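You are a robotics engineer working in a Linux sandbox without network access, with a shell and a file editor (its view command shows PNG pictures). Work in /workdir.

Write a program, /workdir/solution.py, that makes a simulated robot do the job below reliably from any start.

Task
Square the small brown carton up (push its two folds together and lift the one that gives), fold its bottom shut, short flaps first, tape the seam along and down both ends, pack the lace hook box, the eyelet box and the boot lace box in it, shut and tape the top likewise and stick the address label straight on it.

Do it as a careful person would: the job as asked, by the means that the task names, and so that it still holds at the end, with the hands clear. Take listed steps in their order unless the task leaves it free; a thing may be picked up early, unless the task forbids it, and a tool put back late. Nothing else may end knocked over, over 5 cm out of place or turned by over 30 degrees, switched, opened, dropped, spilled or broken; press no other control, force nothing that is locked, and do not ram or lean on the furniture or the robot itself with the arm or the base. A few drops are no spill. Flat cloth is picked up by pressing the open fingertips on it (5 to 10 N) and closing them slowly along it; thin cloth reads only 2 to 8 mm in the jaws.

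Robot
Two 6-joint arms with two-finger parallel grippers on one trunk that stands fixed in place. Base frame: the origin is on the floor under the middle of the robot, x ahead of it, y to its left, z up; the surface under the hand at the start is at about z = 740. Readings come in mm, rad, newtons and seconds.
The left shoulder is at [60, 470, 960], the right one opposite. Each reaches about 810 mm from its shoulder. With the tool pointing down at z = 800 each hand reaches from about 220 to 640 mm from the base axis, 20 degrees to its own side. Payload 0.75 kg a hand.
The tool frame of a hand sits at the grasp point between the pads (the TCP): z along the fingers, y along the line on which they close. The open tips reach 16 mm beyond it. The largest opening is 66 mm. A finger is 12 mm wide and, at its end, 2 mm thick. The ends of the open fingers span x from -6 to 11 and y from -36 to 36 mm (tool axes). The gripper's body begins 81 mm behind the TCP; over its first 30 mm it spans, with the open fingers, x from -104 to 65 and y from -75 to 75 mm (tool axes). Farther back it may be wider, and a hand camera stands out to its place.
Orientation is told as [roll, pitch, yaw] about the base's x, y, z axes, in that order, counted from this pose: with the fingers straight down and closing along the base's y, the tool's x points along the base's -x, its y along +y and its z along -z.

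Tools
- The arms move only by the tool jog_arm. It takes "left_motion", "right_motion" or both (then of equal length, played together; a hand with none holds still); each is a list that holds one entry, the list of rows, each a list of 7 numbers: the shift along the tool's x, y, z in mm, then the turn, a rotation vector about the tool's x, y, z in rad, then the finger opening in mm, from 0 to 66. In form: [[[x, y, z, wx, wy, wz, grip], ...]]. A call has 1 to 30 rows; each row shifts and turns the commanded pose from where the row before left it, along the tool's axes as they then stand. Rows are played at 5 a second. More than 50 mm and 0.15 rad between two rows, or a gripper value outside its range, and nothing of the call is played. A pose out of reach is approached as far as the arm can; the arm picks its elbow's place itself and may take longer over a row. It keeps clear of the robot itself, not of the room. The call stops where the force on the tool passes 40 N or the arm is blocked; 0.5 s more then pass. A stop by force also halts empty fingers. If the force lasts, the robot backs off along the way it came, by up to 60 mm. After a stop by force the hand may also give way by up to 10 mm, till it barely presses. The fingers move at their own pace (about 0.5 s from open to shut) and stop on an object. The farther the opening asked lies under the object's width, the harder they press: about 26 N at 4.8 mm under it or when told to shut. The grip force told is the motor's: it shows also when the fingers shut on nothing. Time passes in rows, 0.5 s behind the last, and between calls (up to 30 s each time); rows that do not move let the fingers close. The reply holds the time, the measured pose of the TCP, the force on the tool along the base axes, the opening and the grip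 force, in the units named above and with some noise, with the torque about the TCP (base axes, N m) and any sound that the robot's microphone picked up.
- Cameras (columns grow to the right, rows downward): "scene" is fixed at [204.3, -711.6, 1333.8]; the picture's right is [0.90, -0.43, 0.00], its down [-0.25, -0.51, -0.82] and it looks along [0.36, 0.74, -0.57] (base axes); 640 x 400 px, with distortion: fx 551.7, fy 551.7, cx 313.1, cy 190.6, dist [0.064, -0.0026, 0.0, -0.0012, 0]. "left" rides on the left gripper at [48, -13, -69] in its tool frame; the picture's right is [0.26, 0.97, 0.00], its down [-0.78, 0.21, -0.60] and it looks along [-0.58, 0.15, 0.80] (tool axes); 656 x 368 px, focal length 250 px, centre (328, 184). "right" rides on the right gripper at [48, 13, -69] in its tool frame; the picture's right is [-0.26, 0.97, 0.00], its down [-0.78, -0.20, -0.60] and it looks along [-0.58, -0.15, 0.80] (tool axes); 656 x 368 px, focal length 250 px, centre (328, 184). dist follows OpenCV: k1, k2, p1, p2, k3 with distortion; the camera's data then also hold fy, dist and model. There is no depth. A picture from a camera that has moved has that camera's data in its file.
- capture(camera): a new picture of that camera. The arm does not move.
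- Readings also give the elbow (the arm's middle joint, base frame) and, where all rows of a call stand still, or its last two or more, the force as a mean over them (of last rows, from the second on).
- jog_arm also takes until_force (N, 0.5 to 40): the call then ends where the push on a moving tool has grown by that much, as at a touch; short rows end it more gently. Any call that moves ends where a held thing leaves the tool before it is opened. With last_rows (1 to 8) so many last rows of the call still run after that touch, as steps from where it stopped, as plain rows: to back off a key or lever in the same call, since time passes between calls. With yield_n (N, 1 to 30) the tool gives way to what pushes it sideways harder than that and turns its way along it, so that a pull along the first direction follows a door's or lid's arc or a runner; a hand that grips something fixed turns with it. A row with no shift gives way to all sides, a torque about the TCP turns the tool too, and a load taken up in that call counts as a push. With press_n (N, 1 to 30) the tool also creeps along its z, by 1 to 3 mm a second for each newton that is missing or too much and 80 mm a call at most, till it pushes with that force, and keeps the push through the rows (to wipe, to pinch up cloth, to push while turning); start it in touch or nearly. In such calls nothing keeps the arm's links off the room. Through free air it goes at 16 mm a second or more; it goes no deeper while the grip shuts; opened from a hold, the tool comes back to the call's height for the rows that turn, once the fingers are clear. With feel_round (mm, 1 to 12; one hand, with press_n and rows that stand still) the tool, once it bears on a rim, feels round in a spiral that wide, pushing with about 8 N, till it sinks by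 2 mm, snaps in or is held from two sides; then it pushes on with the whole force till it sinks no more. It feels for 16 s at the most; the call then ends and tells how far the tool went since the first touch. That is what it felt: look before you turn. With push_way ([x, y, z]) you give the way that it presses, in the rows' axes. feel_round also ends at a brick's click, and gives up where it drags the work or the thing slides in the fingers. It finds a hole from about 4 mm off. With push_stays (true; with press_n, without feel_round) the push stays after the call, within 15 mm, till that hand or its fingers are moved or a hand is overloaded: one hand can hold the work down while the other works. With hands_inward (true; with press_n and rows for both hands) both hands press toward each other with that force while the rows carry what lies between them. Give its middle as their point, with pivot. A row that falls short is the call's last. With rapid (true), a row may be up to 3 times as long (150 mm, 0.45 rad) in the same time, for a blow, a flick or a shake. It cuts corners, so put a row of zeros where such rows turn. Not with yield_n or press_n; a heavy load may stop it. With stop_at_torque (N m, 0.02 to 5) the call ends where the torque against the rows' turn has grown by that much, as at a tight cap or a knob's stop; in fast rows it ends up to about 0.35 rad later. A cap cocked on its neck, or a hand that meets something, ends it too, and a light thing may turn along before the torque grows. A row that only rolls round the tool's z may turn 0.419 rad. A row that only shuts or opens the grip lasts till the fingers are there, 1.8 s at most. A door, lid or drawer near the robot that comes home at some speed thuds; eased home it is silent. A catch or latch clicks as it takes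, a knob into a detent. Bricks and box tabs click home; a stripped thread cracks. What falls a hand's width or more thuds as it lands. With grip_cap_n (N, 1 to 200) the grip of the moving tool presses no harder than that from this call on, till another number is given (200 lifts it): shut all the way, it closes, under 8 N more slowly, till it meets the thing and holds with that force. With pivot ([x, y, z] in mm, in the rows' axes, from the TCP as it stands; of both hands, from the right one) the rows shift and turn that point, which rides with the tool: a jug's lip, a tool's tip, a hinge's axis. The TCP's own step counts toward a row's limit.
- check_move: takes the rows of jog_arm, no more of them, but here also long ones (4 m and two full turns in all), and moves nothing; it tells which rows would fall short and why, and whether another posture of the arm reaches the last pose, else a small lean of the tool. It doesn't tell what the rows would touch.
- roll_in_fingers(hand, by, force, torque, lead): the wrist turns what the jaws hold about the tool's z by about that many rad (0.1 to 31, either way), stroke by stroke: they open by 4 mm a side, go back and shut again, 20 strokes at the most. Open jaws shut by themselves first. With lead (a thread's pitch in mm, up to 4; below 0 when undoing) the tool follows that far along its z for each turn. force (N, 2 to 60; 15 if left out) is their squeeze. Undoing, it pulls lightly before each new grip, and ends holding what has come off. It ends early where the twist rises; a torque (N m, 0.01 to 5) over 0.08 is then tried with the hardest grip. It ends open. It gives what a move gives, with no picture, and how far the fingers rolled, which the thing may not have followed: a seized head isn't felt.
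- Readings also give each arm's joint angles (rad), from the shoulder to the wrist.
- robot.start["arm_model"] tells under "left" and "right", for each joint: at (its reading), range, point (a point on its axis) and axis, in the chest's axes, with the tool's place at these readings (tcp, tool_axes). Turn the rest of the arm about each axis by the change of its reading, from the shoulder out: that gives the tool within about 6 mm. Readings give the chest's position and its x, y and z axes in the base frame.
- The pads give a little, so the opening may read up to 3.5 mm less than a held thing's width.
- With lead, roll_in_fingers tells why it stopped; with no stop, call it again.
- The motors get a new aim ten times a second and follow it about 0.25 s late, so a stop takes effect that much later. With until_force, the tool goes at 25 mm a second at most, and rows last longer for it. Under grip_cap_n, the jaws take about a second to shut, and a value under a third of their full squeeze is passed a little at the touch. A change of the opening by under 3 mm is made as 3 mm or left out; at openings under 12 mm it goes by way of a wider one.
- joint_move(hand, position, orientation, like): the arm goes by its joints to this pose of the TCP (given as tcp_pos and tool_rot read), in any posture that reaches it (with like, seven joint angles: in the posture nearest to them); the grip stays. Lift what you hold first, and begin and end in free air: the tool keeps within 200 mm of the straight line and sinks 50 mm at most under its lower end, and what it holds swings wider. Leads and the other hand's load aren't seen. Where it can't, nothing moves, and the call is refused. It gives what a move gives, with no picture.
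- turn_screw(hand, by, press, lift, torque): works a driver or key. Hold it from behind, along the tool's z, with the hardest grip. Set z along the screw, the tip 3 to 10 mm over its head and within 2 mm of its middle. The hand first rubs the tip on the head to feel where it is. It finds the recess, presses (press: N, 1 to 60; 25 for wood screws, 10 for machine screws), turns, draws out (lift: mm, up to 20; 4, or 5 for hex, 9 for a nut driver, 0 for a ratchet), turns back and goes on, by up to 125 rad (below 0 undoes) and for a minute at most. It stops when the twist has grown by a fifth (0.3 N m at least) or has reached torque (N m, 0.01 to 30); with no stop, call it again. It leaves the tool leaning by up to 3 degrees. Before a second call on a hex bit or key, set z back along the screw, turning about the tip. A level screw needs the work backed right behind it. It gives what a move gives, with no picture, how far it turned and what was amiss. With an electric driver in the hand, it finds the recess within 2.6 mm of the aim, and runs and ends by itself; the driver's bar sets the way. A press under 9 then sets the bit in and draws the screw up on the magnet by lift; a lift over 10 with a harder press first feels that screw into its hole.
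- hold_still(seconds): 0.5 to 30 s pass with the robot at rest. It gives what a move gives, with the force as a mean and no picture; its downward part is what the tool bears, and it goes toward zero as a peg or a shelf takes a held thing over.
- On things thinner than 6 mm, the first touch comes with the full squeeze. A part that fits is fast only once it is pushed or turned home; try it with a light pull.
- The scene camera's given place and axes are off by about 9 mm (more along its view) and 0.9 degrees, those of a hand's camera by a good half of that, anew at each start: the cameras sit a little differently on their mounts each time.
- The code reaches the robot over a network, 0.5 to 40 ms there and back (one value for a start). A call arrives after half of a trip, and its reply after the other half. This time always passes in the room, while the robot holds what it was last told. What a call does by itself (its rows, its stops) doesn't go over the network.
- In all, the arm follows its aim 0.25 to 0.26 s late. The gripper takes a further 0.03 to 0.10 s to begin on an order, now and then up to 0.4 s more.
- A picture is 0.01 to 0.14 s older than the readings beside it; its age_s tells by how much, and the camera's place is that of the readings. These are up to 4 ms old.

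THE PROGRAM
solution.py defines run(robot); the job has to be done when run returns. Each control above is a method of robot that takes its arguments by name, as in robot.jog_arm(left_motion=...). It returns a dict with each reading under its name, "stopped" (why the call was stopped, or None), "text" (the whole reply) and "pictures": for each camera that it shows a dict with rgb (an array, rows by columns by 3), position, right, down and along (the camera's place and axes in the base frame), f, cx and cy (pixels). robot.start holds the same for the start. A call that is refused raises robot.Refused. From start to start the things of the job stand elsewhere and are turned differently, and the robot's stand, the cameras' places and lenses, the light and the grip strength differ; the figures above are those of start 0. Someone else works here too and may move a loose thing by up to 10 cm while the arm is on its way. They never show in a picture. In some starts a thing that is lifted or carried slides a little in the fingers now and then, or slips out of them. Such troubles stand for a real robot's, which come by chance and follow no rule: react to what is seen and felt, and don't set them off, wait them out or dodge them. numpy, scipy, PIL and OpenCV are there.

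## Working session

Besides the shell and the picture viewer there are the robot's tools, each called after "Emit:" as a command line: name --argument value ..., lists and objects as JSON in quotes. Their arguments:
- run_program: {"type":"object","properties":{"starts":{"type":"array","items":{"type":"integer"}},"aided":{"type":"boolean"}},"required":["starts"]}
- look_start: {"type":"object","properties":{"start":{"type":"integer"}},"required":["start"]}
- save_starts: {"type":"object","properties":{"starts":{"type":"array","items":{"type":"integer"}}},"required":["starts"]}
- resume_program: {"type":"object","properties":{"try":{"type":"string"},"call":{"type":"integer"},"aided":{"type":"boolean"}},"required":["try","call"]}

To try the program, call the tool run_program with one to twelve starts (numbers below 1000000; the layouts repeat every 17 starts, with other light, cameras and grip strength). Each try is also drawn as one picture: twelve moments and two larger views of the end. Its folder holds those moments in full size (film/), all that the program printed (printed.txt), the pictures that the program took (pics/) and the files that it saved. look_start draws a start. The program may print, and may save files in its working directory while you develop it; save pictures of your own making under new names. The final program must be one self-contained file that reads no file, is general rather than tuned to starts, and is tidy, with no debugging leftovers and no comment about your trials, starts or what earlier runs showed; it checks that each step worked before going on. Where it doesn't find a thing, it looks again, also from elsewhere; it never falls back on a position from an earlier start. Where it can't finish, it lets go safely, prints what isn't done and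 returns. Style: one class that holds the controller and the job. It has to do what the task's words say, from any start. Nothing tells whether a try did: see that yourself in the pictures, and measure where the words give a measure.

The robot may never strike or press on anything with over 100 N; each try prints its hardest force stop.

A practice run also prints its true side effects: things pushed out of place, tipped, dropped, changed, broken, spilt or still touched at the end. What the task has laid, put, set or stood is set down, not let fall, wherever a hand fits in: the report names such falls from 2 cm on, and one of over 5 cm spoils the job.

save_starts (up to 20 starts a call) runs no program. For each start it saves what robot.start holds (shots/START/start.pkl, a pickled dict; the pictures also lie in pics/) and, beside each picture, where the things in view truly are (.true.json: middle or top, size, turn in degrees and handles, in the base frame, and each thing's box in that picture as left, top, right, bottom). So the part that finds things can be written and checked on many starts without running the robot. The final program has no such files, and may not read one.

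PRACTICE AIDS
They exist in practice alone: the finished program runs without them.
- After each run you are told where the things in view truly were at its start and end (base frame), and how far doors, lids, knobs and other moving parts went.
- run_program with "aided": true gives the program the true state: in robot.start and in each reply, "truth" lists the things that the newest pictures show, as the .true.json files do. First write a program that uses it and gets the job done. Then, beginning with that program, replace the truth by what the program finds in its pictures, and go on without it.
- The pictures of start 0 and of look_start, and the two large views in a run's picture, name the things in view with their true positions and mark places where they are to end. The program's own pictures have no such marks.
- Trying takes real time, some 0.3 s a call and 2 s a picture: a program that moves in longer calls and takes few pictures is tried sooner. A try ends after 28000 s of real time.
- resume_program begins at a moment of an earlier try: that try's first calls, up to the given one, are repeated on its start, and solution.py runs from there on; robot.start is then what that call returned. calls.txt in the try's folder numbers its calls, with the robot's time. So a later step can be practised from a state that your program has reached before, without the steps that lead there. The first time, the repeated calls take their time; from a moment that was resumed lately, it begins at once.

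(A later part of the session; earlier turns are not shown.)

View /workdir/tmp/sheet_right.png

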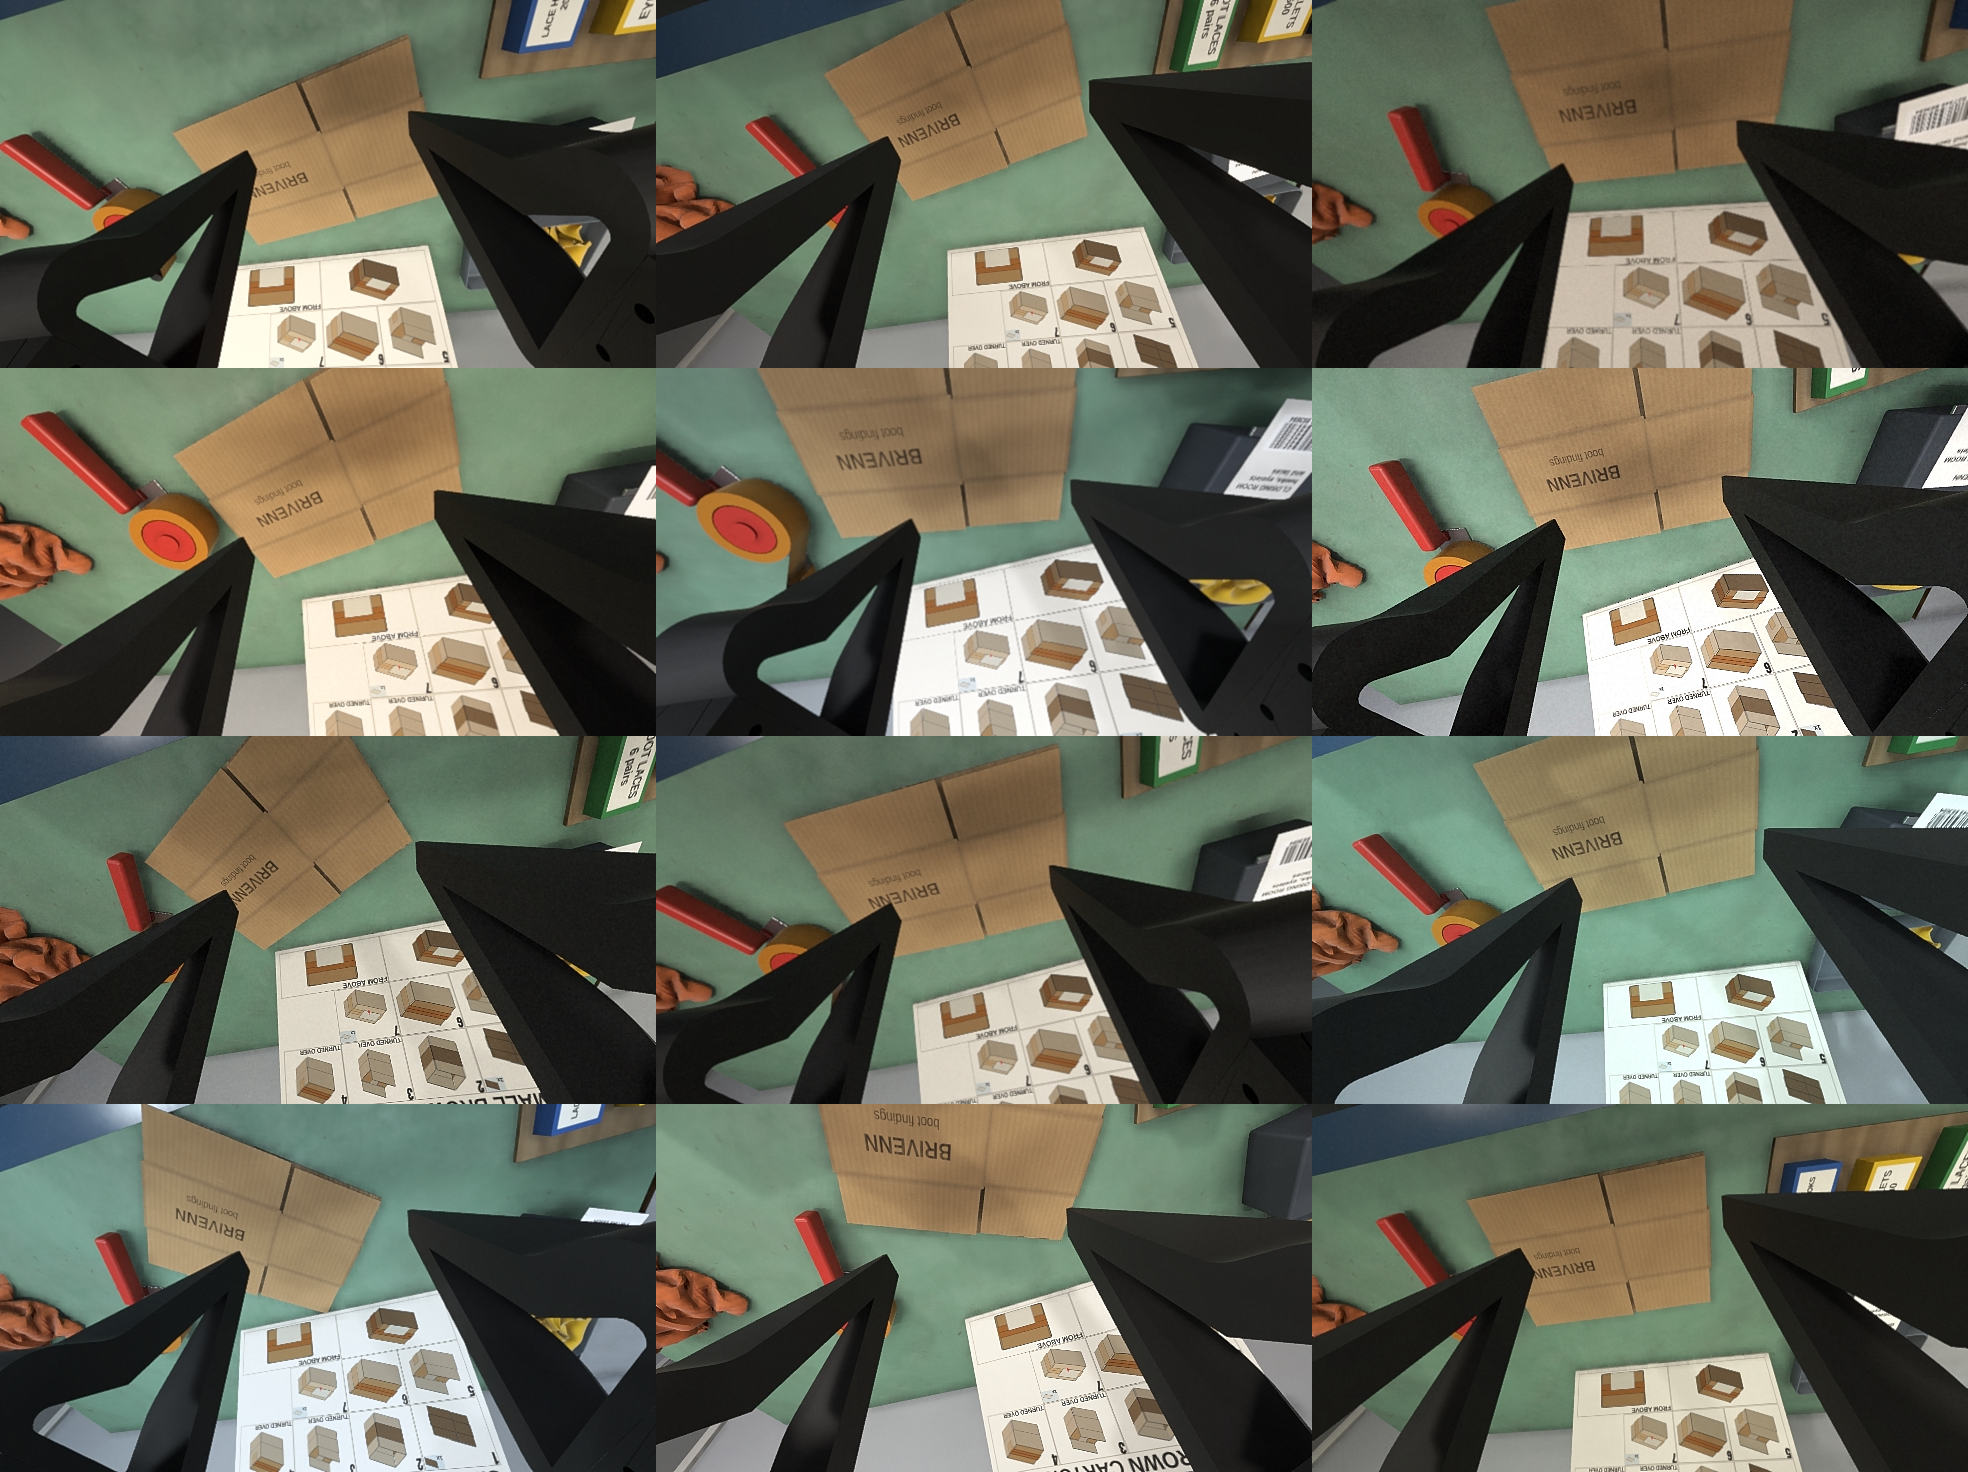

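```bash
cd /workdir; mkdir -p dev; cat > dev/base0.py <<'E'
import numpy as np, time, pickle
from scipy.spatial.transform import Rotation as Rot
from PIL import Image
R0=np.diag([-1.,1,-1])
def rpy2R(r): return Rot.from_euler('xyz',r).as_matrix()@R0
def R2rpy(R): return Rot.from_matrix(R@R0).as_euler('xyz')
def deg(r,p,y): return rpy2R(np.radians([r,p,y]))
class B:
    def __init__(s,robot):
        s.r=robot; s.last=robot.start
        s.cmd={h:s.pose(h) for h in('left','right')}
        s.grip={h:s.last[h+'_width'] for h in('left','right')}
    def pose(s,h): return np.array(s.last[h+'_tcp_pos']),rpy2R(s.last[h+'_tool_rot'])
    def go(s,h,p,R,step=30,g=None,**k):
        p0,Ra=s.cmd[h]; p=np.array(p,float)
        if g is not None: s.grip[h]=g
        w=Rot.from_matrix(Ra.T@R).as_rotvec()
        n=int(max(1,np.ceil(np.linalg.norm(p-p0)/step),np.ceil(np.linalg.norm(w)/0.12)))
        rows=[];Rc=Ra
        for i in range(n):
            rows.append([*map(float,Rc.T@(p-p0)/n),*map(float,w/n),float(min(66,s.grip[h]))]); Rc=Rc@Rot.from_rotvec(w/n).as_matrix()
        for i in range(0,n,30):
            t=time.time()
            s.last=s.r.jog_arm(**{h+'_motion':[rows[i:i+30]]},**k)
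            print('jog',h,n,'real %.2f'%(time.time()-t),'t',s.last['time'],s.last['stopped'],list(s.last['pictures']))
        s.cmd[h]=(p,R)
        q,Q=s.pose(h)
        print('  err',np.round(q-p,1),np.round(np.degrees(Rot.from_matrix(Q@R.T).as_rotvec()),1),s.last[h+'_force'],s.last[h+'_joint angles'])
    def cap(s,c):
        t=time.time(); r=s.r.capture(camera=c); print('cap real %.2f'%(time.time()-t),r['time'] if 'time' in r else None); return r
E
cat dev/base0.py > solution.py; cat >> solution.py <<'E'
def run(robot):
    import os
    print(os.getcwd(), os.listdir('.'))
    b=B(robot)
    b.go('right',[450,-200,950],deg(0,0,0))
    print(b.last['text']); print(b.last.keys())
    b.cap('right')
    b.go('right',[480,-200,980],deg(0,-25,0)); r=b.cap('right'); print(r['text'],r.keys())
    b.go('right',[480,-480,950],deg(0,10,0)); b.cap('right')
    b.go('right',[540,-540,860],deg(0,20,0)); b.cap('right')
    b.go('right',[580,-540,840],deg(0,20,0)); b.cap('right')
    b.go('right',[460,-540,840],deg(0,20,0)); b.cap('right')
    b.go('right',[500,-640,830],deg(0,0,70)); b.cap('right')
    b.go('right',[560,-600,820],deg(0,0,70)); b.cap('right')
    b.cap('scene')
    b.go('left',[470,100,900],deg(0,0,0)); b.cap('left')
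    b.go('left',[470,100,870],deg(0,-25,-45)); b.cap('left')
E
```

```text
(no output)
```

Emit:
run_program --starts '[15]' --aided true

```text
start 15: the program ran to its end; ended at 16 s after 21 calls; force stops 0; side effects: none; picture: runs/003_start15/film.png
truly, at the start (base frame, mm): small brown carton middle [452.0, -219.0, 742.0], turned -62.0 degrees; lace hook box middle [380.0, 314.0, 766.0], turned -87.0 degrees; small brown carton inside top [413.0, -239.0, 813.0], turned -62.0 degrees; eyelet box middle [385.0, 227.0, 765.0], turned -87.0 degrees; boot lace box middle [389.0, 144.0, 764.0], turned -87.0 degrees; address label middle [533.0, 72.0, 815.0], turned -79.0 degrees; small brown carton left wall middle [438.0, -192.0, 748.0], turned to 2.0 degrees (shut 90.0, open 0.0); small brown carton left bottom flap middle [365.0, -230.0, 748.0], turned to 0.0 degrees (shut 90.0, open 0.0); small brown carton front bottom flap middle [376.0, -259.0, 742.0], turned to 0.0 degrees (shut 90.0, open 0.0); goods board middle [385.0, 229.0, 744.0], turned -87.0 degrees; small brown carton left top flap middle [511.0, -154.0, 748.0], turned to 0.0 degrees (shut 90.0, open 0.0); small brown carton front top flap middle [529.0, -179.0, 742.0], turned to 0.0 degrees (shut 90.0, open 0.0); label feeder middle [558.0, 77.0, 777.0], turned -79.0 degrees; small brown carton back wall middle [517.0, -343.0, 751.0], turned to 178.0 degrees (shut 90.0, open 0.0); small brown carton back bottom flap middle [440.0, -383.0, 751.0], turned to 0.0 degrees (shut 90.0, open 0.0); small brown carton back top flap middle [593.0, -303.0, 751.0], turned to 0.0 degrees (shut 90.0, open 0.0)
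truly, at the end (base frame, mm): small brown carton middle [452.0, -219.0, 742.0], turned -62.0 degrees; lace hook box middle [380.0, 314.0, 766.0], turned -87.0 degrees; small brown carton inside top [413.0, -239.0, 813.0], turned -62.0 degrees; eyelet box middle [385.0, 227.0, 765.0], turned -87.0 degrees; boot lace box middle [389.0, 144.0, 764.0], turned -87.0 degrees; address label middle [533.0, 72.0, 815.0], turned -79.0 degrees; red tape gun middle [470.0, -547.0, 769.0], turned -18.0 degrees; label feeder middle [558.0, 77.0, 777.0], turned -79.0 degrees; goods board middle [385.0, 229.0, 744.0], turned -87.0 degrees; small brown carton right wall middle [531.0, -370.0, 744.0], turned to 2.0 degrees (shut 90.0, open 0.0); small brown carton back bottom flap middle [440.0, -383.0, 751.0], turned to 0.0 degrees (shut 90.0, open 0.0); small brown carton back wall middle [517.0, -343.0, 751.0], turned to 178.0 degrees (shut 90.0, open 0.0); small brown carton left top flap middle [511.0, -154.0, 748.0], turned to 0.0 degrees (shut 90.0, open 0.0); small brown carton right top flap middle [604.0, -331.0, 744.0], turned to -0.0 degrees (shut 90.0, open 0.0); polishing cloth middle [721.0, 188.0, 761.0], its own corners [[674.0, 144.0, 745.0], [721.0, 98.0, 745.0], [779.0, 233.0, 745.0], [659.0, 202.0, 752.0]], 22% lying open; rag tray middle [723.0, 165.0, 757.0], turned -90.0 degrees
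truly, parts that move: small brown carton left wall turns from 90 (shut) to 0 (open) degrees: 2 at the start, 2 to 2 on the way, 2 at the end; small brown carton left bottom flap turns from 90 (shut) to 0 (open) degrees: 0 at the start, 0 to 0 on the way, 0 at the end; small brown carton front bottom flap turns from 90 (shut) to 0 (open) degrees: 0 at the start, 0 to 0 on the way, 0 at the end; small brown carton left top flap turns from 90 (shut) to 0 (open) degrees: 0 at the start, 0 to 0 on the way, 0 at the end; small brown carton front top flap turns from 90 (shut) to 0 (open) degrees: 0 at the start, 0 to 0 on the way, 0 at the end; small brown carton back wall turns from 90 (shut) to 0 (open) degrees: 178 at the start, 178 to 178 on the way, 178 at the end; small brown carton back bottom flap turns from 90 (shut) to 0 (open) degrees: 0 at the start, 0 to 0 on the way, 0 at the end; small brown carton back top flap turns from 90 (shut) to 0 (open) degrees: 0 at the start, 0 to 0 on the way, 0 at the end
9, 0.77]
left_elbow: [179.9, 353.1, 1215.9]
right_tcp_pos: [448.0, -204.1, 952.3]
right_tool_rot: [-0.004, 0.007, 0.002]
right_force: [-11.3, -8.2, -2.1]
right_wrist_torque: [-0.27, 0.28, 0.07]
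right_width: 66.0
right_grasp_force: 0.1
right_joint angles: [0.6, 0.422, 0.0, 1.34, 0.002, 1.388, 0.597]
right_elbow: [205.9, -369.9, 1208.9]
right joints allow a turn about the tool's z of: [2.443, -3.665]
chest position: [-0.1, 0.0, 960.0]
chest axes: [[1.0, 0.0, 0.0], [0.0, 1.0, 0.0], [0.0, 0.0, 1.0]]
dict_keys(['stopped', 'text', 'time', 'left_tcp_pos', 'left_tool_rot', 'left_force', 'left_wrist_torque', 'left_width', 'left_grasp_force', 'left_joint angles', 'left_elbow', 'right_tcp_pos', 'right_tool_rot', 'right_force', 'right_wrist_torque', 'right_width', 'right_grasp_force', 'right_joint angles', 'right_elbow', "right joints allow a turn about the tool's z of", 'chest position', 'chest axes', 'truth', 'pictures'])
cap real 0.55 None
jog right 4 real 1.46 t 2.3 None []
  err [  1.7  -0.9 -10.4] [-0.5  1.3 -0.2] [12.5, 9.2, 1.1] [0.67, 0.3, 0.0, 1.527, -0.307, 1.011, 0.796]
cap real 0.57 None
taken dict_keys(['stopped', 'text', 'taken', 'truth', 'pictures'])
jog right 10 real 1.83 t 5.0 None []
  err [-0.8  2.9  1.6] [ 0.8 -0.3  0. ] [-14.2, 0.9, -3.6] [-0.021, 0.361, 0.0, 1.449, 0.01, 1.503, -0.026]
cap real 0.55 None
jog right 5 real 1.56 t 6.5 None []
  err [0.  4.5 1.7] [ 1.  -0.4 -0.3] [-19.3, 3.2, -0.9] [-0.126, 0.822, 0.0, 0.988, -0.024, 1.676, -0.124]
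cap real 0.48 None
jog right 2 real 1.33 t 7.5 None []
  err [ 0.   0.6 -1.9] [ 0.9  0.4 -0.2] [-25.2, 3.3, 0.4] [-0.122, 1.105, 0.0, 0.522, -0.028, 1.873, -0.126]
cap real 0.52 None
jog right 4 real 1.95 t 8.9 None []
  err [ -1.7   4.5 -14.6] [ 1.1  1.6 -0.2] [14.5, -1.4, -2.3] [-0.147, 0.62, 0.0, 1.51, -0.035, 1.391, -0.133]
cap real 0.55 None
jog right 11 real 3.15 t 11.7 None []
  err [-3.7  6.  -8. ] [1.4 0.9 0. ] [-8.0, 3.6, -0.9] [-0.367, 0.583, 0.0, 1.534, 0.019, 1.049, -1.6]
cap real 0.81 None
jog right 3 real 1.37 t 12.8 None []
  err [-1.6  3.1 -1.4] [ 1.  -0.1  0.1] [-17.1, 3.3, 0.6] [-0.257, 0.723, 0.0, 1.286, 0.019, 1.136, -1.489]
cap real 0.55 None
cap real 0.65 None
jog left 4 real 1.15 t 14.2 None []
  err [-1.3  1.1  3. ] [-0.1 -0.3 -0. ] [-15.8, 13.1, -3.0] [0.735, 0.768, 0.0, 0.908, -0.002, 1.461, 0.733]
cap real 0.57 None
jog left 8 real 1.88 t 16.4 None []
  err [ -1.7   0.1 -14. ] [1.1 1.5 0.2] [12.0, -10.8, -3.4] [0.726, 0.557, 0.0, 1.513, 0.044, 0.668, -0.084]
cap real 0.57 None
```

```bash
cd /workdir; ls runs/003_start15 runs/003_start15/*/; head -8 runs/003_start15/printed.txt; cat runs/003_start15/calls.txt | cut -c1-200 | head -5
cat > dev/sheet.py <<'E'
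import sys,glob
from PIL import Image, ImageDraw
def sheet(files,out,cols=3,scale=1.0,crop=None):
    ims=[Image.open(f).convert('RGB') for f in files]
    if crop: ims=[im.crop(crop) for im in ims]
    ims=[im.resize((int(im.width*scale),int(im.height*scale)),Image.LANCZOS) for im in ims]
    w=max(i.width for i in ims);h=max(i.height for i in ims)
    rows=(len(ims)+cols-1)//cols
    W=Image.new('RGB',(w*min(cols,len(ims)),h*rows))
    for j,(im,f) in enumerate(zip(ims,files)):
        d=ImageDraw.Draw(im); t=f.split('/')[-1]; d.rectangle([0,0,7*len(t),12],fill=(0,0,0)); d.text((2,0),t,fill=(255,255,0))
        W.paste(im,((j%cols)*w,(j//cols)*h))
    W.save(out)
if __name__=='__main__':
    import argparse
    a=argparse.ArgumentParser(); a.add_argument('files',nargs='+'); a.add_argument('-c',type=int,default=3); a.add_argument('-s',type=float,default=1.0); a.add_argument('-o',default='/workdir/tmp/v.png'); a.add_argument('--crop',type=int,nargs=4)
    a=a.parse_args(); sheet(a.files,a.o,a.c,a.s,a.crop)
E
python3 dev/sheet.py $(ls runs/003_start15/pics/*.png | grep -v 000_)
```

```text
runs/003_start15:
calls.txt
film
film.png
pics
printed.txt
solution.py

runs/003_start15/film/:
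00_0s.png
01_0s.png
02_5s.png
03_5s.png
04_5s.png
05_12s.png
06_12s.png
07_13s.png
08_13s.png
09_13s.png
10_16s.png
11_16s.png

runs/003_start15/pics/:
000_left.json
000_left.png
000_right.json
000_right.png
000_scene.json
000_scene.png
002_right.json
002_right.png
004_right.json
004_right.png
006_right.json
006_right.png
009_right.json
009_right.png
011_right.json
011_right.png
013_right.json
013_right.png
016_right.json
016_right.png
018_right.json
018_right.png
019_scene.json
019_scene.png
021_left.json
021_left.png
023_left.json
023_left.png
/workdir/runs/003_start15 ['.link', 'solution.py', 'printed.txt', 'pics']
jog right 2 real 0.88 t 1.0 None []
  err [-2.  -4.1  2.3] [-0.2  0.4  0.1] [-11.3, -8.2, -2.1] [0.6, 0.422, 0.0, 1.34, 0.002, 1.388, 0.597]
time: 1.0
left_tcp_pos: [391.7, 147.9, 976.4]
left_tool_rot: [0.009, 0.007, 0.0]
left_force: [6.2, -7.5, 4.4]
left_wrist_torque: [0.32, 0.19, 0.03]
1 1.0 s jog_arm
2 1.0 s capture
3 2.3 s jog_arm
4 2.3 s capture
5 5.0 s jog_arm
```

View /workdir/tmp/v.png

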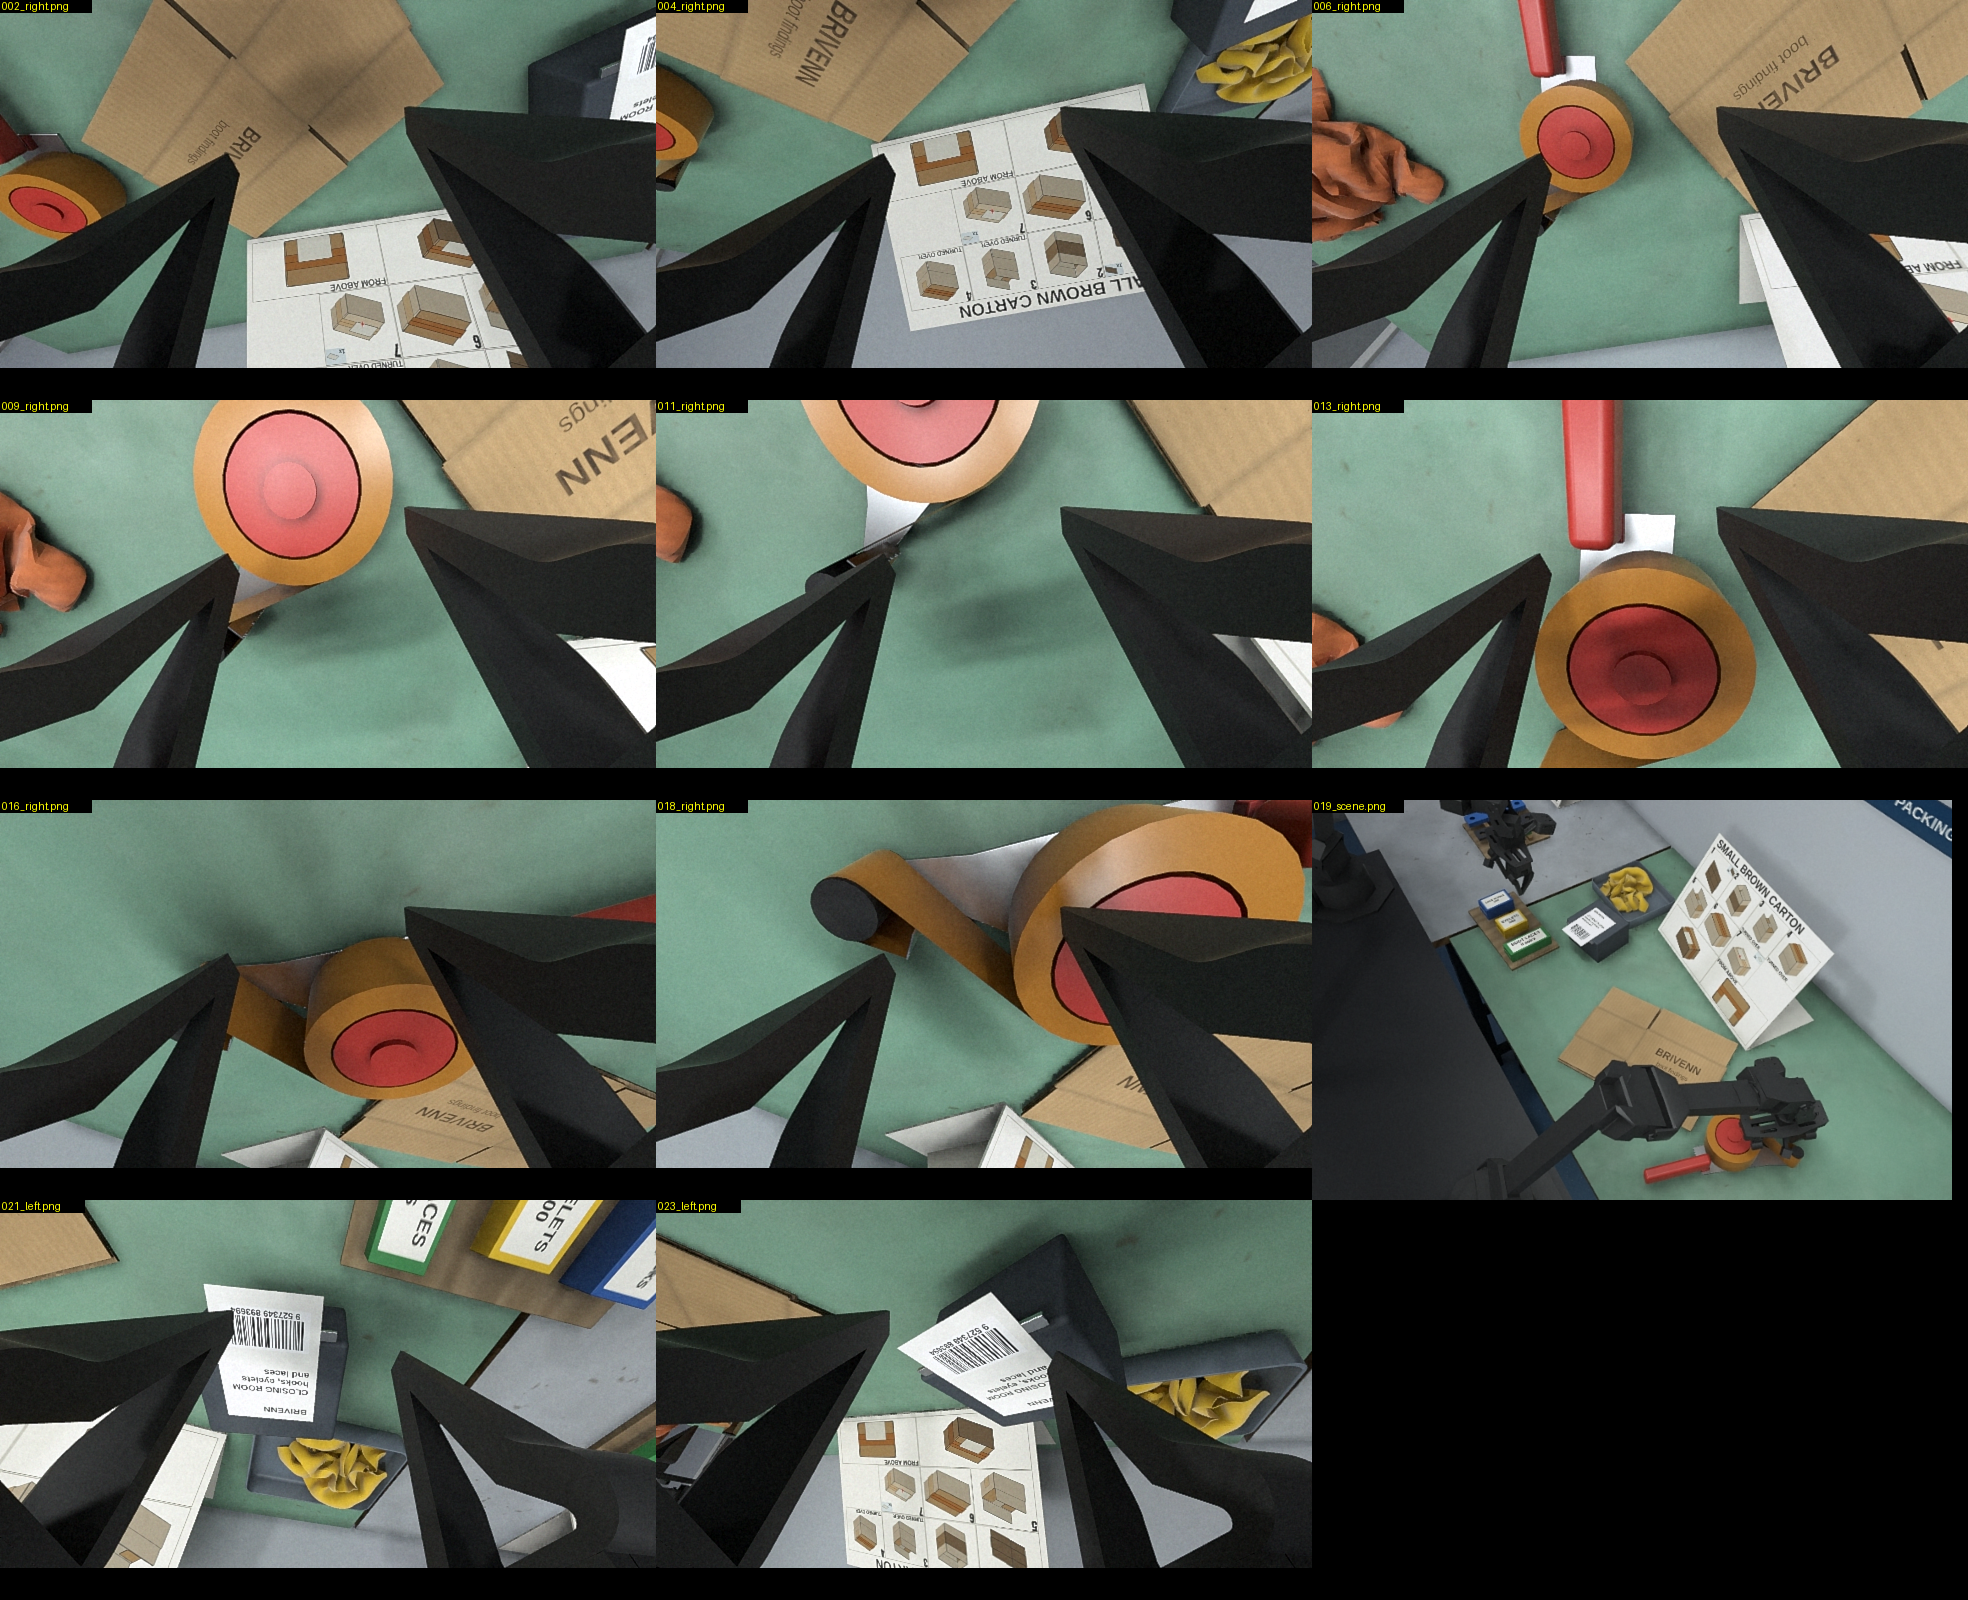

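View /workdir/runs/003_start15/film.png

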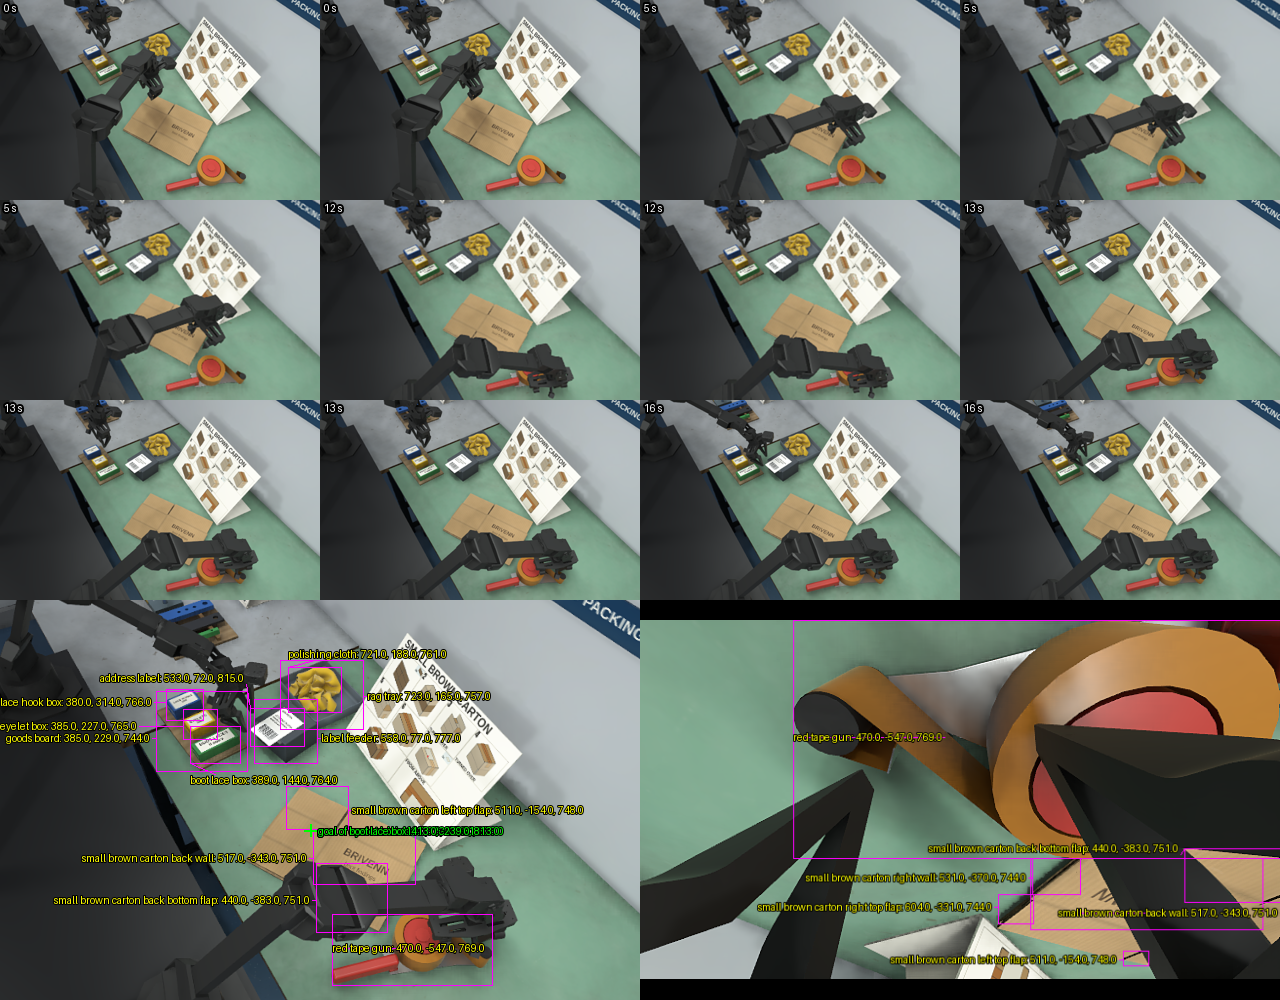

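```bash
cd /workdir; cat dev/base0.py > solution.py; cat >> solution.py <<'E'
def run(robot):
    b=B(robot)
    b.go('right',[480,-500,950],deg(0,10,0)); r=b.cap('right')
    print([t for t in r['truth'] if 'gun' in t['name']] if isinstance(r['truth'],list) else r['truth'])
    b.go('right',[560,-600,900],deg(0,30,0)); b.cap('right')
    b.go('right',[600,-560,830],deg(0,10,70)); b.cap('right')
    b.go('right',[600,-570,830],deg(0,0,-100)); b.cap('right')
    b.go('right',[625,-560,820],deg(0,0,-100)); b.cap('right')
    b.go('right',[600,-520,810],deg(0,0,-100)); b.cap('right')
    b.go('right',[590,-570,850],deg(0,0,-100));
    b.go('right',[590,-570,850],deg(0,0,-170)); b.cap('right')
    b.go('right',[560,-560,850],deg(0,25,-170)); b.cap('right')
    b.go('right',[560,-560,900],deg(0,0,-90));
    b.go('right',[560,-560,900],deg(0,0,0));
    b.go('right',[500,-200,1000],deg(0,0,0));
    b.go('right',[630,-200,930],deg(0,-15,0));b.cap('right')
    b.go('right',[600,-200,830],deg(0,-15,0));b.cap('right')
    b.go('right',[600,-90,880],deg(0,-15,0));b.cap('right')
    r=b.cap('scene')
    print([t for t in r['truth'] if 'gun' in t['name']])
E
```

```text
(no output)
```

Emit:
run_program --starts '[15]' --aided true

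```text
start 15: the program ran to its end; ended at 34 s after 27 calls; force stops 0; side effects: none; picture: runs/004_start15/film.png
truly, at the start (base frame, mm): small brown carton middle [452.0, -219.0, 742.0], turned -62.0 degrees; lace hook box middle [380.0, 314.0, 766.0], turned -87.0 degrees; small brown carton inside top [413.0, -239.0, 813.0], turned -62.0 degrees; eyelet box middle [385.0, 227.0, 765.0], turned -87.0 degrees; boot lace box middle [389.0, 144.0, 764.0], turned -87.0 degrees; address label middle [533.0, 72.0, 815.0], turned -79.0 degrees; small brown carton left wall middle [438.0, -192.0, 748.0], turned to 2.0 degrees (shut 90.0, open 0.0); small brown carton left bottom flap middle [365.0, -230.0, 748.0], turned to 0.0 degrees (shut 90.0, open 0.0); small brown carton front bottom flap middle [376.0, -259.0, 742.0], turned to 0.0 degrees (shut 90.0, open 0.0); goods board middle [385.0, 229.0, 744.0], turned -87.0 degrees; small brown carton left top flap middle [511.0, -154.0, 748.0], turned to 0.0 degrees (shut 90.0, open 0.0); small brown carton front top flap middle [529.0, -179.0, 742.0], turned to 0.0 degrees (shut 90.0, open 0.0); label feeder middle [558.0, 77.0, 777.0], turned -79.0 degrees; small brown carton back wall middle [517.0, -343.0, 751.0], turned to 178.0 degrees (shut 90.0, open 0.0); small brown carton back bottom flap middle [440.0, -383.0, 751.0], turned to 0.0 degrees (shut 90.0, open 0.0); small brown carton back top flap middle [593.0, -303.0, 751.0], turned to 0.0 degrees (shut 90.0, open 0.0)
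truly, at the end (base frame, mm): small brown carton middle [452.0, -219.0, 742.0], turned -62.0 degrees; lace hook box middle [380.0, 314.0, 766.0], turned -87.0 degrees; small brown carton inside top [413.0, -239.0, 813.0], turned -62.0 degrees; eyelet box middle [385.0, 227.0, 765.0], turned -87.0 degrees; boot lace box middle [389.0, 144.0, 764.0], turned -87.0 degrees; address label middle [533.0, 72.0, 815.0], turned -79.0 degrees; small brown carton left top flap middle [511.0, -154.0, 748.0], turned to 0.0 degrees (shut 90.0, open 0.0); small brown carton front top flap middle [529.0, -179.0, 742.0], turned to 0.0 degrees (shut 90.0, open 0.0); label feeder middle [558.0, 77.0, 777.0], turned -79.0 degrees; carton leaflet middle [791.0, -192.0, 873.0], turned -95.0 degrees; small brown carton left wall middle [438.0, -192.0, 748.0], turned to 2.0 degrees (shut 90.0, open 0.0); goods board middle [385.0, 229.0, 744.0], turned -87.0 degrees; small brown carton back top flap middle [593.0, -303.0, 751.0], turned to 0.0 degrees (shut 90.0, open 0.0); small brown carton back wall middle [517.0, -343.0, 751.0], turned to 178.0 degrees (shut 90.0, open 0.0); small brown carton left bottom flap middle [365.0, -230.0, 748.0], turned to 0.0 degrees (shut 90.0, open 0.0); small brown carton front bottom flap middle [376.0, -259.0, 742.0], turned to 0.0 degrees (shut 90.0, open 0.0)
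truly, parts that move: small brown carton left wall turns from 90 (shut) to 0 (open) degrees: 2 at the start, 2 to 2 on the way, 2 at the end; small brown carton left bottom flap turns from 90 (shut) to 0 (open) degrees: 0 at the start, 0 to 0 on the way, 0 at the end; small brown carton front bottom flap turns from 90 (shut) to 0 (open) degrees: 0 at the start, 0 to 0 on the way, 0 at the end; small brown carton left top flap turns from 90 (shut) to 0 (open) degrees: 0 at the start, 0 to 0 on the way, 0 at the end; small brown carton front top flap turns from 90 (shut) to 0 (open) degrees: 0 at the start, 0 to 0 on the way, 0 at the end; small brown carton back wall turns from 90 (shut) to 0 (open) degrees: 178 at the start, 178 to 178 on the way, 178 at the end; small brown carton back bottom flap turns from 90 (shut) to 0 (open) degrees: 0 at the start, 0 to 0 on the way, 0 at the end; small brown carton back top flap turns from 90 (shut) to 0 (open) degrees: 0 at the start, 0 to 0 on the way, 0 at the end
.0, 1.464, 0.002, 1.492, -0.066]
cap real 0.56 None
[{'name': 'red tape gun', 'centre': [470.0, -547.0, 769.0], 'size': [307.0, 125.0, 58.0], 'yaw': -18.0, 'tilt': 0, 'foot_top_z': [740.0, 798.0], 'handles': [[376.0, -535.0, 769.0]]}]
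jog right 5 real 1.61 t 4.6 None []
  err [-13.3  16.6 -14.8] [ 1.3 -0.5 -0.2] [17.2, -2.4, -2.8] [-0.197, 1.159, 0.0, 0.3, -0.094, 2.192, -0.237]
cap real 0.52 None
jog right 11 real 3.37 t 7.4 None []
  err [-10.7  14.5  -9.5] [ 0.9 -1.1 -0.5] [21.8, -2.2, -2.7] [-0.086, 0.812, 0.0, 1.117, -0.161, 1.246, -1.244]
cap real 0.79 None
jog right 25 real 5.54 t 13.1 None []
  err [-10.9  17.8  -9.6] [ 1.1 -1.2  0.2] [18.6, -2.1, -3.2] [-0.162, 0.782, 0.0, 1.169, 0.026, 1.175, 1.569]
cap real 0.84 None
jog right 1 real 0.56 t 13.9 None []
  err [-8.6 13.9  9.1] [ 1.  -2.7 -0. ] [-20.3, 3.3, 0.4] [-0.145, 0.85, 0.0, 1.005, 0.026, 1.241, 1.593]
cap real 0.42 None
jog right 2 real 1.17 t 14.9 None []
  err [-9.1 15.8 -9.4] [ 1.1 -0.9 -0.1] [19.0, -1.5, -3.0] [-0.072, 0.801, 0.0, 1.203, 0.023, 1.122, 1.665]
cap real 0.48 None
jog right 3 real 1.05 t 16.0 None []
  err [ -9.5  17.3 -10.7] [ 1.  -1.4 -0.1] [15.5, -2.3, -4.7] [-0.166, 0.721, 0.0, 1.216, 0.024, 1.185, 1.571]
jog right 11 real 2.66 t 18.9 None []
  err [-10.8  16.7  -9.7] [ 1.1 -1.1  0.3] [9.2, -1.1, -3.3] [-0.168, 0.717, 0.0, 1.218, 0.024, 1.19, 2.784]
cap real 1.02 None
jog right 4 real 1.67 t 20.2 None []
  err [-9.1 18.2 -7.8] [ 1.2 -1.1  0.2] [12.7, -2.6, -3.4] [-0.22, 0.431, 0.0, 1.81, 0.391, 0.51, 2.442]
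cap real 0.52 None
jog right 13 real 3.19 t 23.4 None []
  err [-12.2  14.1   4.7] [ 1.  -3.  -0.6] [-16.1, 2.4, -2.3] [-0.164, 0.506, 0.0, 1.368, 0.028, 1.22, 1.407]
jog right 14 real 3.25 t 26.7 None []
  err [-12.5  14.4   4.9] [ 0.9 -2.7 -0.7] [-14.2, 2.1, -1.8] [-0.162, 0.508, 0.0, 1.363, 0.024, 1.227, -0.161]
jog right 13 real 3.27 t 29.8 None []
  err [-16.4  11.4   4. ] [ 0.3 -2.8  0. ] [-15.6, -11.6, -6.5] [0.595, 0.517, 0.0, 1.014, -0.023, 1.569, 0.595]
jog right 5 real 2.33 t 31.6 None []
  err [-13.2  15.3  13.4] [ 0.2 -2.9  0.2] [6.1, 3.4, 5.6] [0.522, 0.911, 0.0, 0.536, -0.152, 1.421, 0.522]
cap real 0.56 None
jog right 4 real 1.86 t 32.9 None []
  err [-6.5 12.2 -1.8] [-0.7 -1.8 -0.1] [15.2, 8.6, -1.5] [0.539, 0.869, 0.0, 1.002, -0.185, 1.03, 0.614]
cap real 0.69 None
jog right 5 real 1.43 t 34.3 None []
  err [ -8.6 -16.1  -8.4] [-0.6 -2.4 -0.1] [-7.9, -6.3, 1.3] [0.66, 1.175, 0.0, 0.26, -0.192, 1.473, 0.654]
cap real 0.50 None
cap real 0.66 None
[]
```

```bash
cd /workdir; d=$(ls -d runs/*|tail -1); grep gun $d/printed.txt; python3 dev/sheet.py $(ls $d/pics/*right.png | grep -v 000_)
```

```text
[{'name': 'red tape gun', 'centre': [470.0, -547.0, 769.0], 'size': [307.0, 125.0, 58.0], 'yaw': -18.0, 'tilt': 0, 'foot_top_z': [740.0, 798.0], 'handles': [[376.0, -535.0, 769.0]]}]
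```

View /workdir/tmp/v.png

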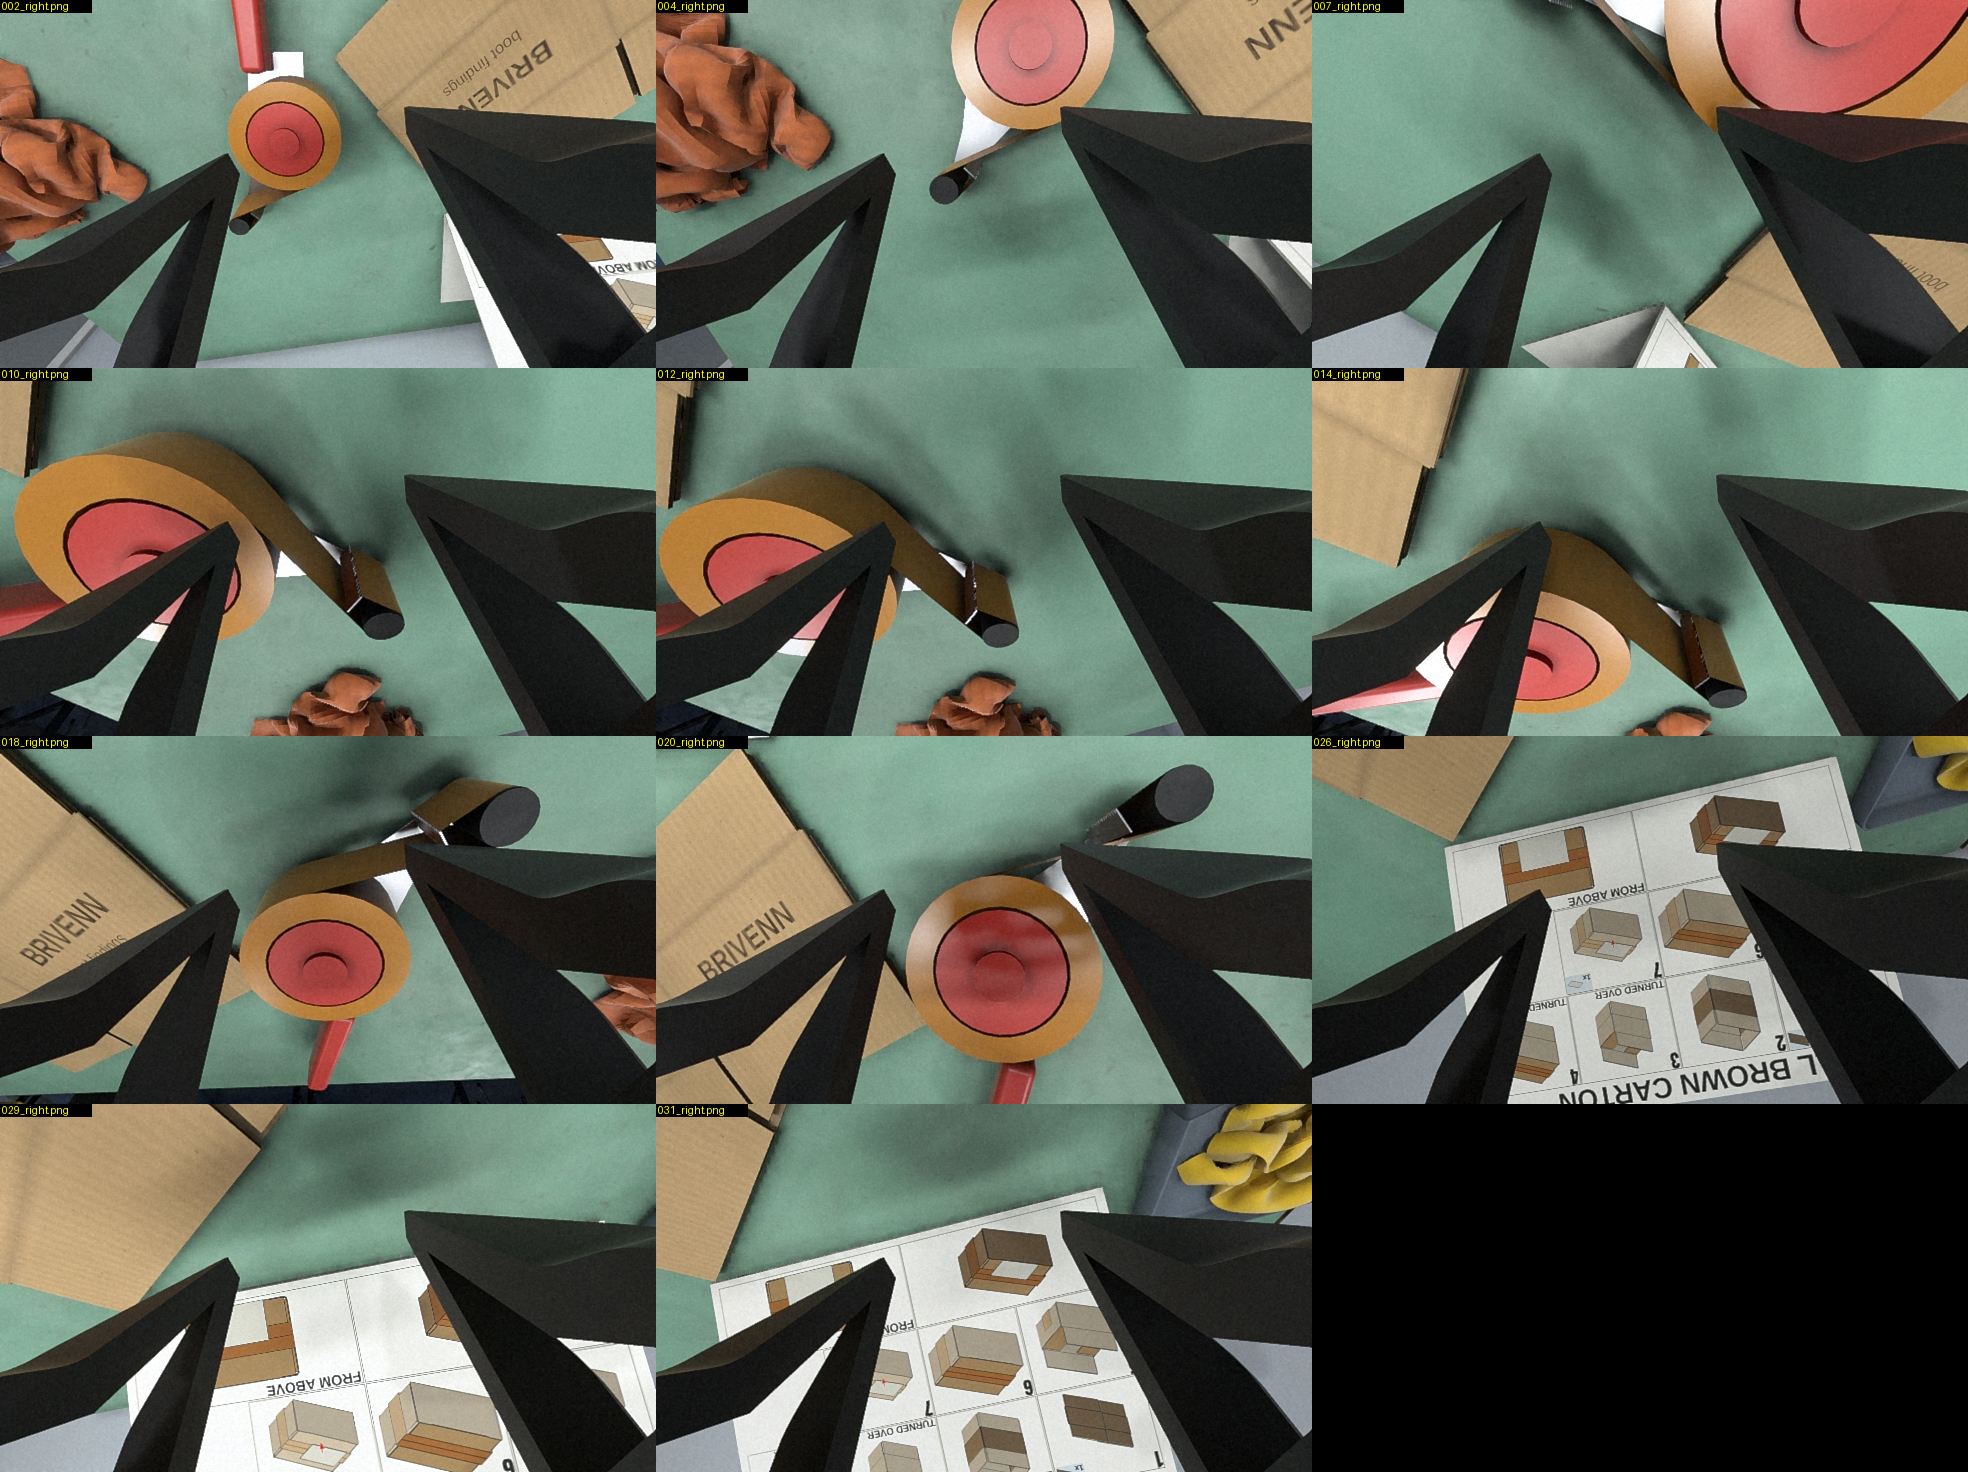

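```bash
cd /workdir; python3 - <<'E'
from PIL import Image
d='runs/004_start15/pics/'
W=Image.new('RGB',(1900,1300))
W.paste(Image.open(d+'026_right.png').crop((120,20,560,300)).rotate(180).resize((1100,700),Image.LANCZOS),(0,0))
W.paste(Image.open(d+'029_right.png').crop((220,200,580,368)).rotate(180).resize((1080,504),Image.LANCZOS),(0,720))
W.paste(Image.open(d+'020_right.png').crop((390,10,570,160)).resize((792,660),Image.LANCZOS),(1105,0))
W.paste(Image.open(d+'018_right.png').crop((370,20,550,160)).resize((792,616),Image.LANCZOS),(1105,670))
W.save('tmp/v.png')
E
```

```text
(no output)
```

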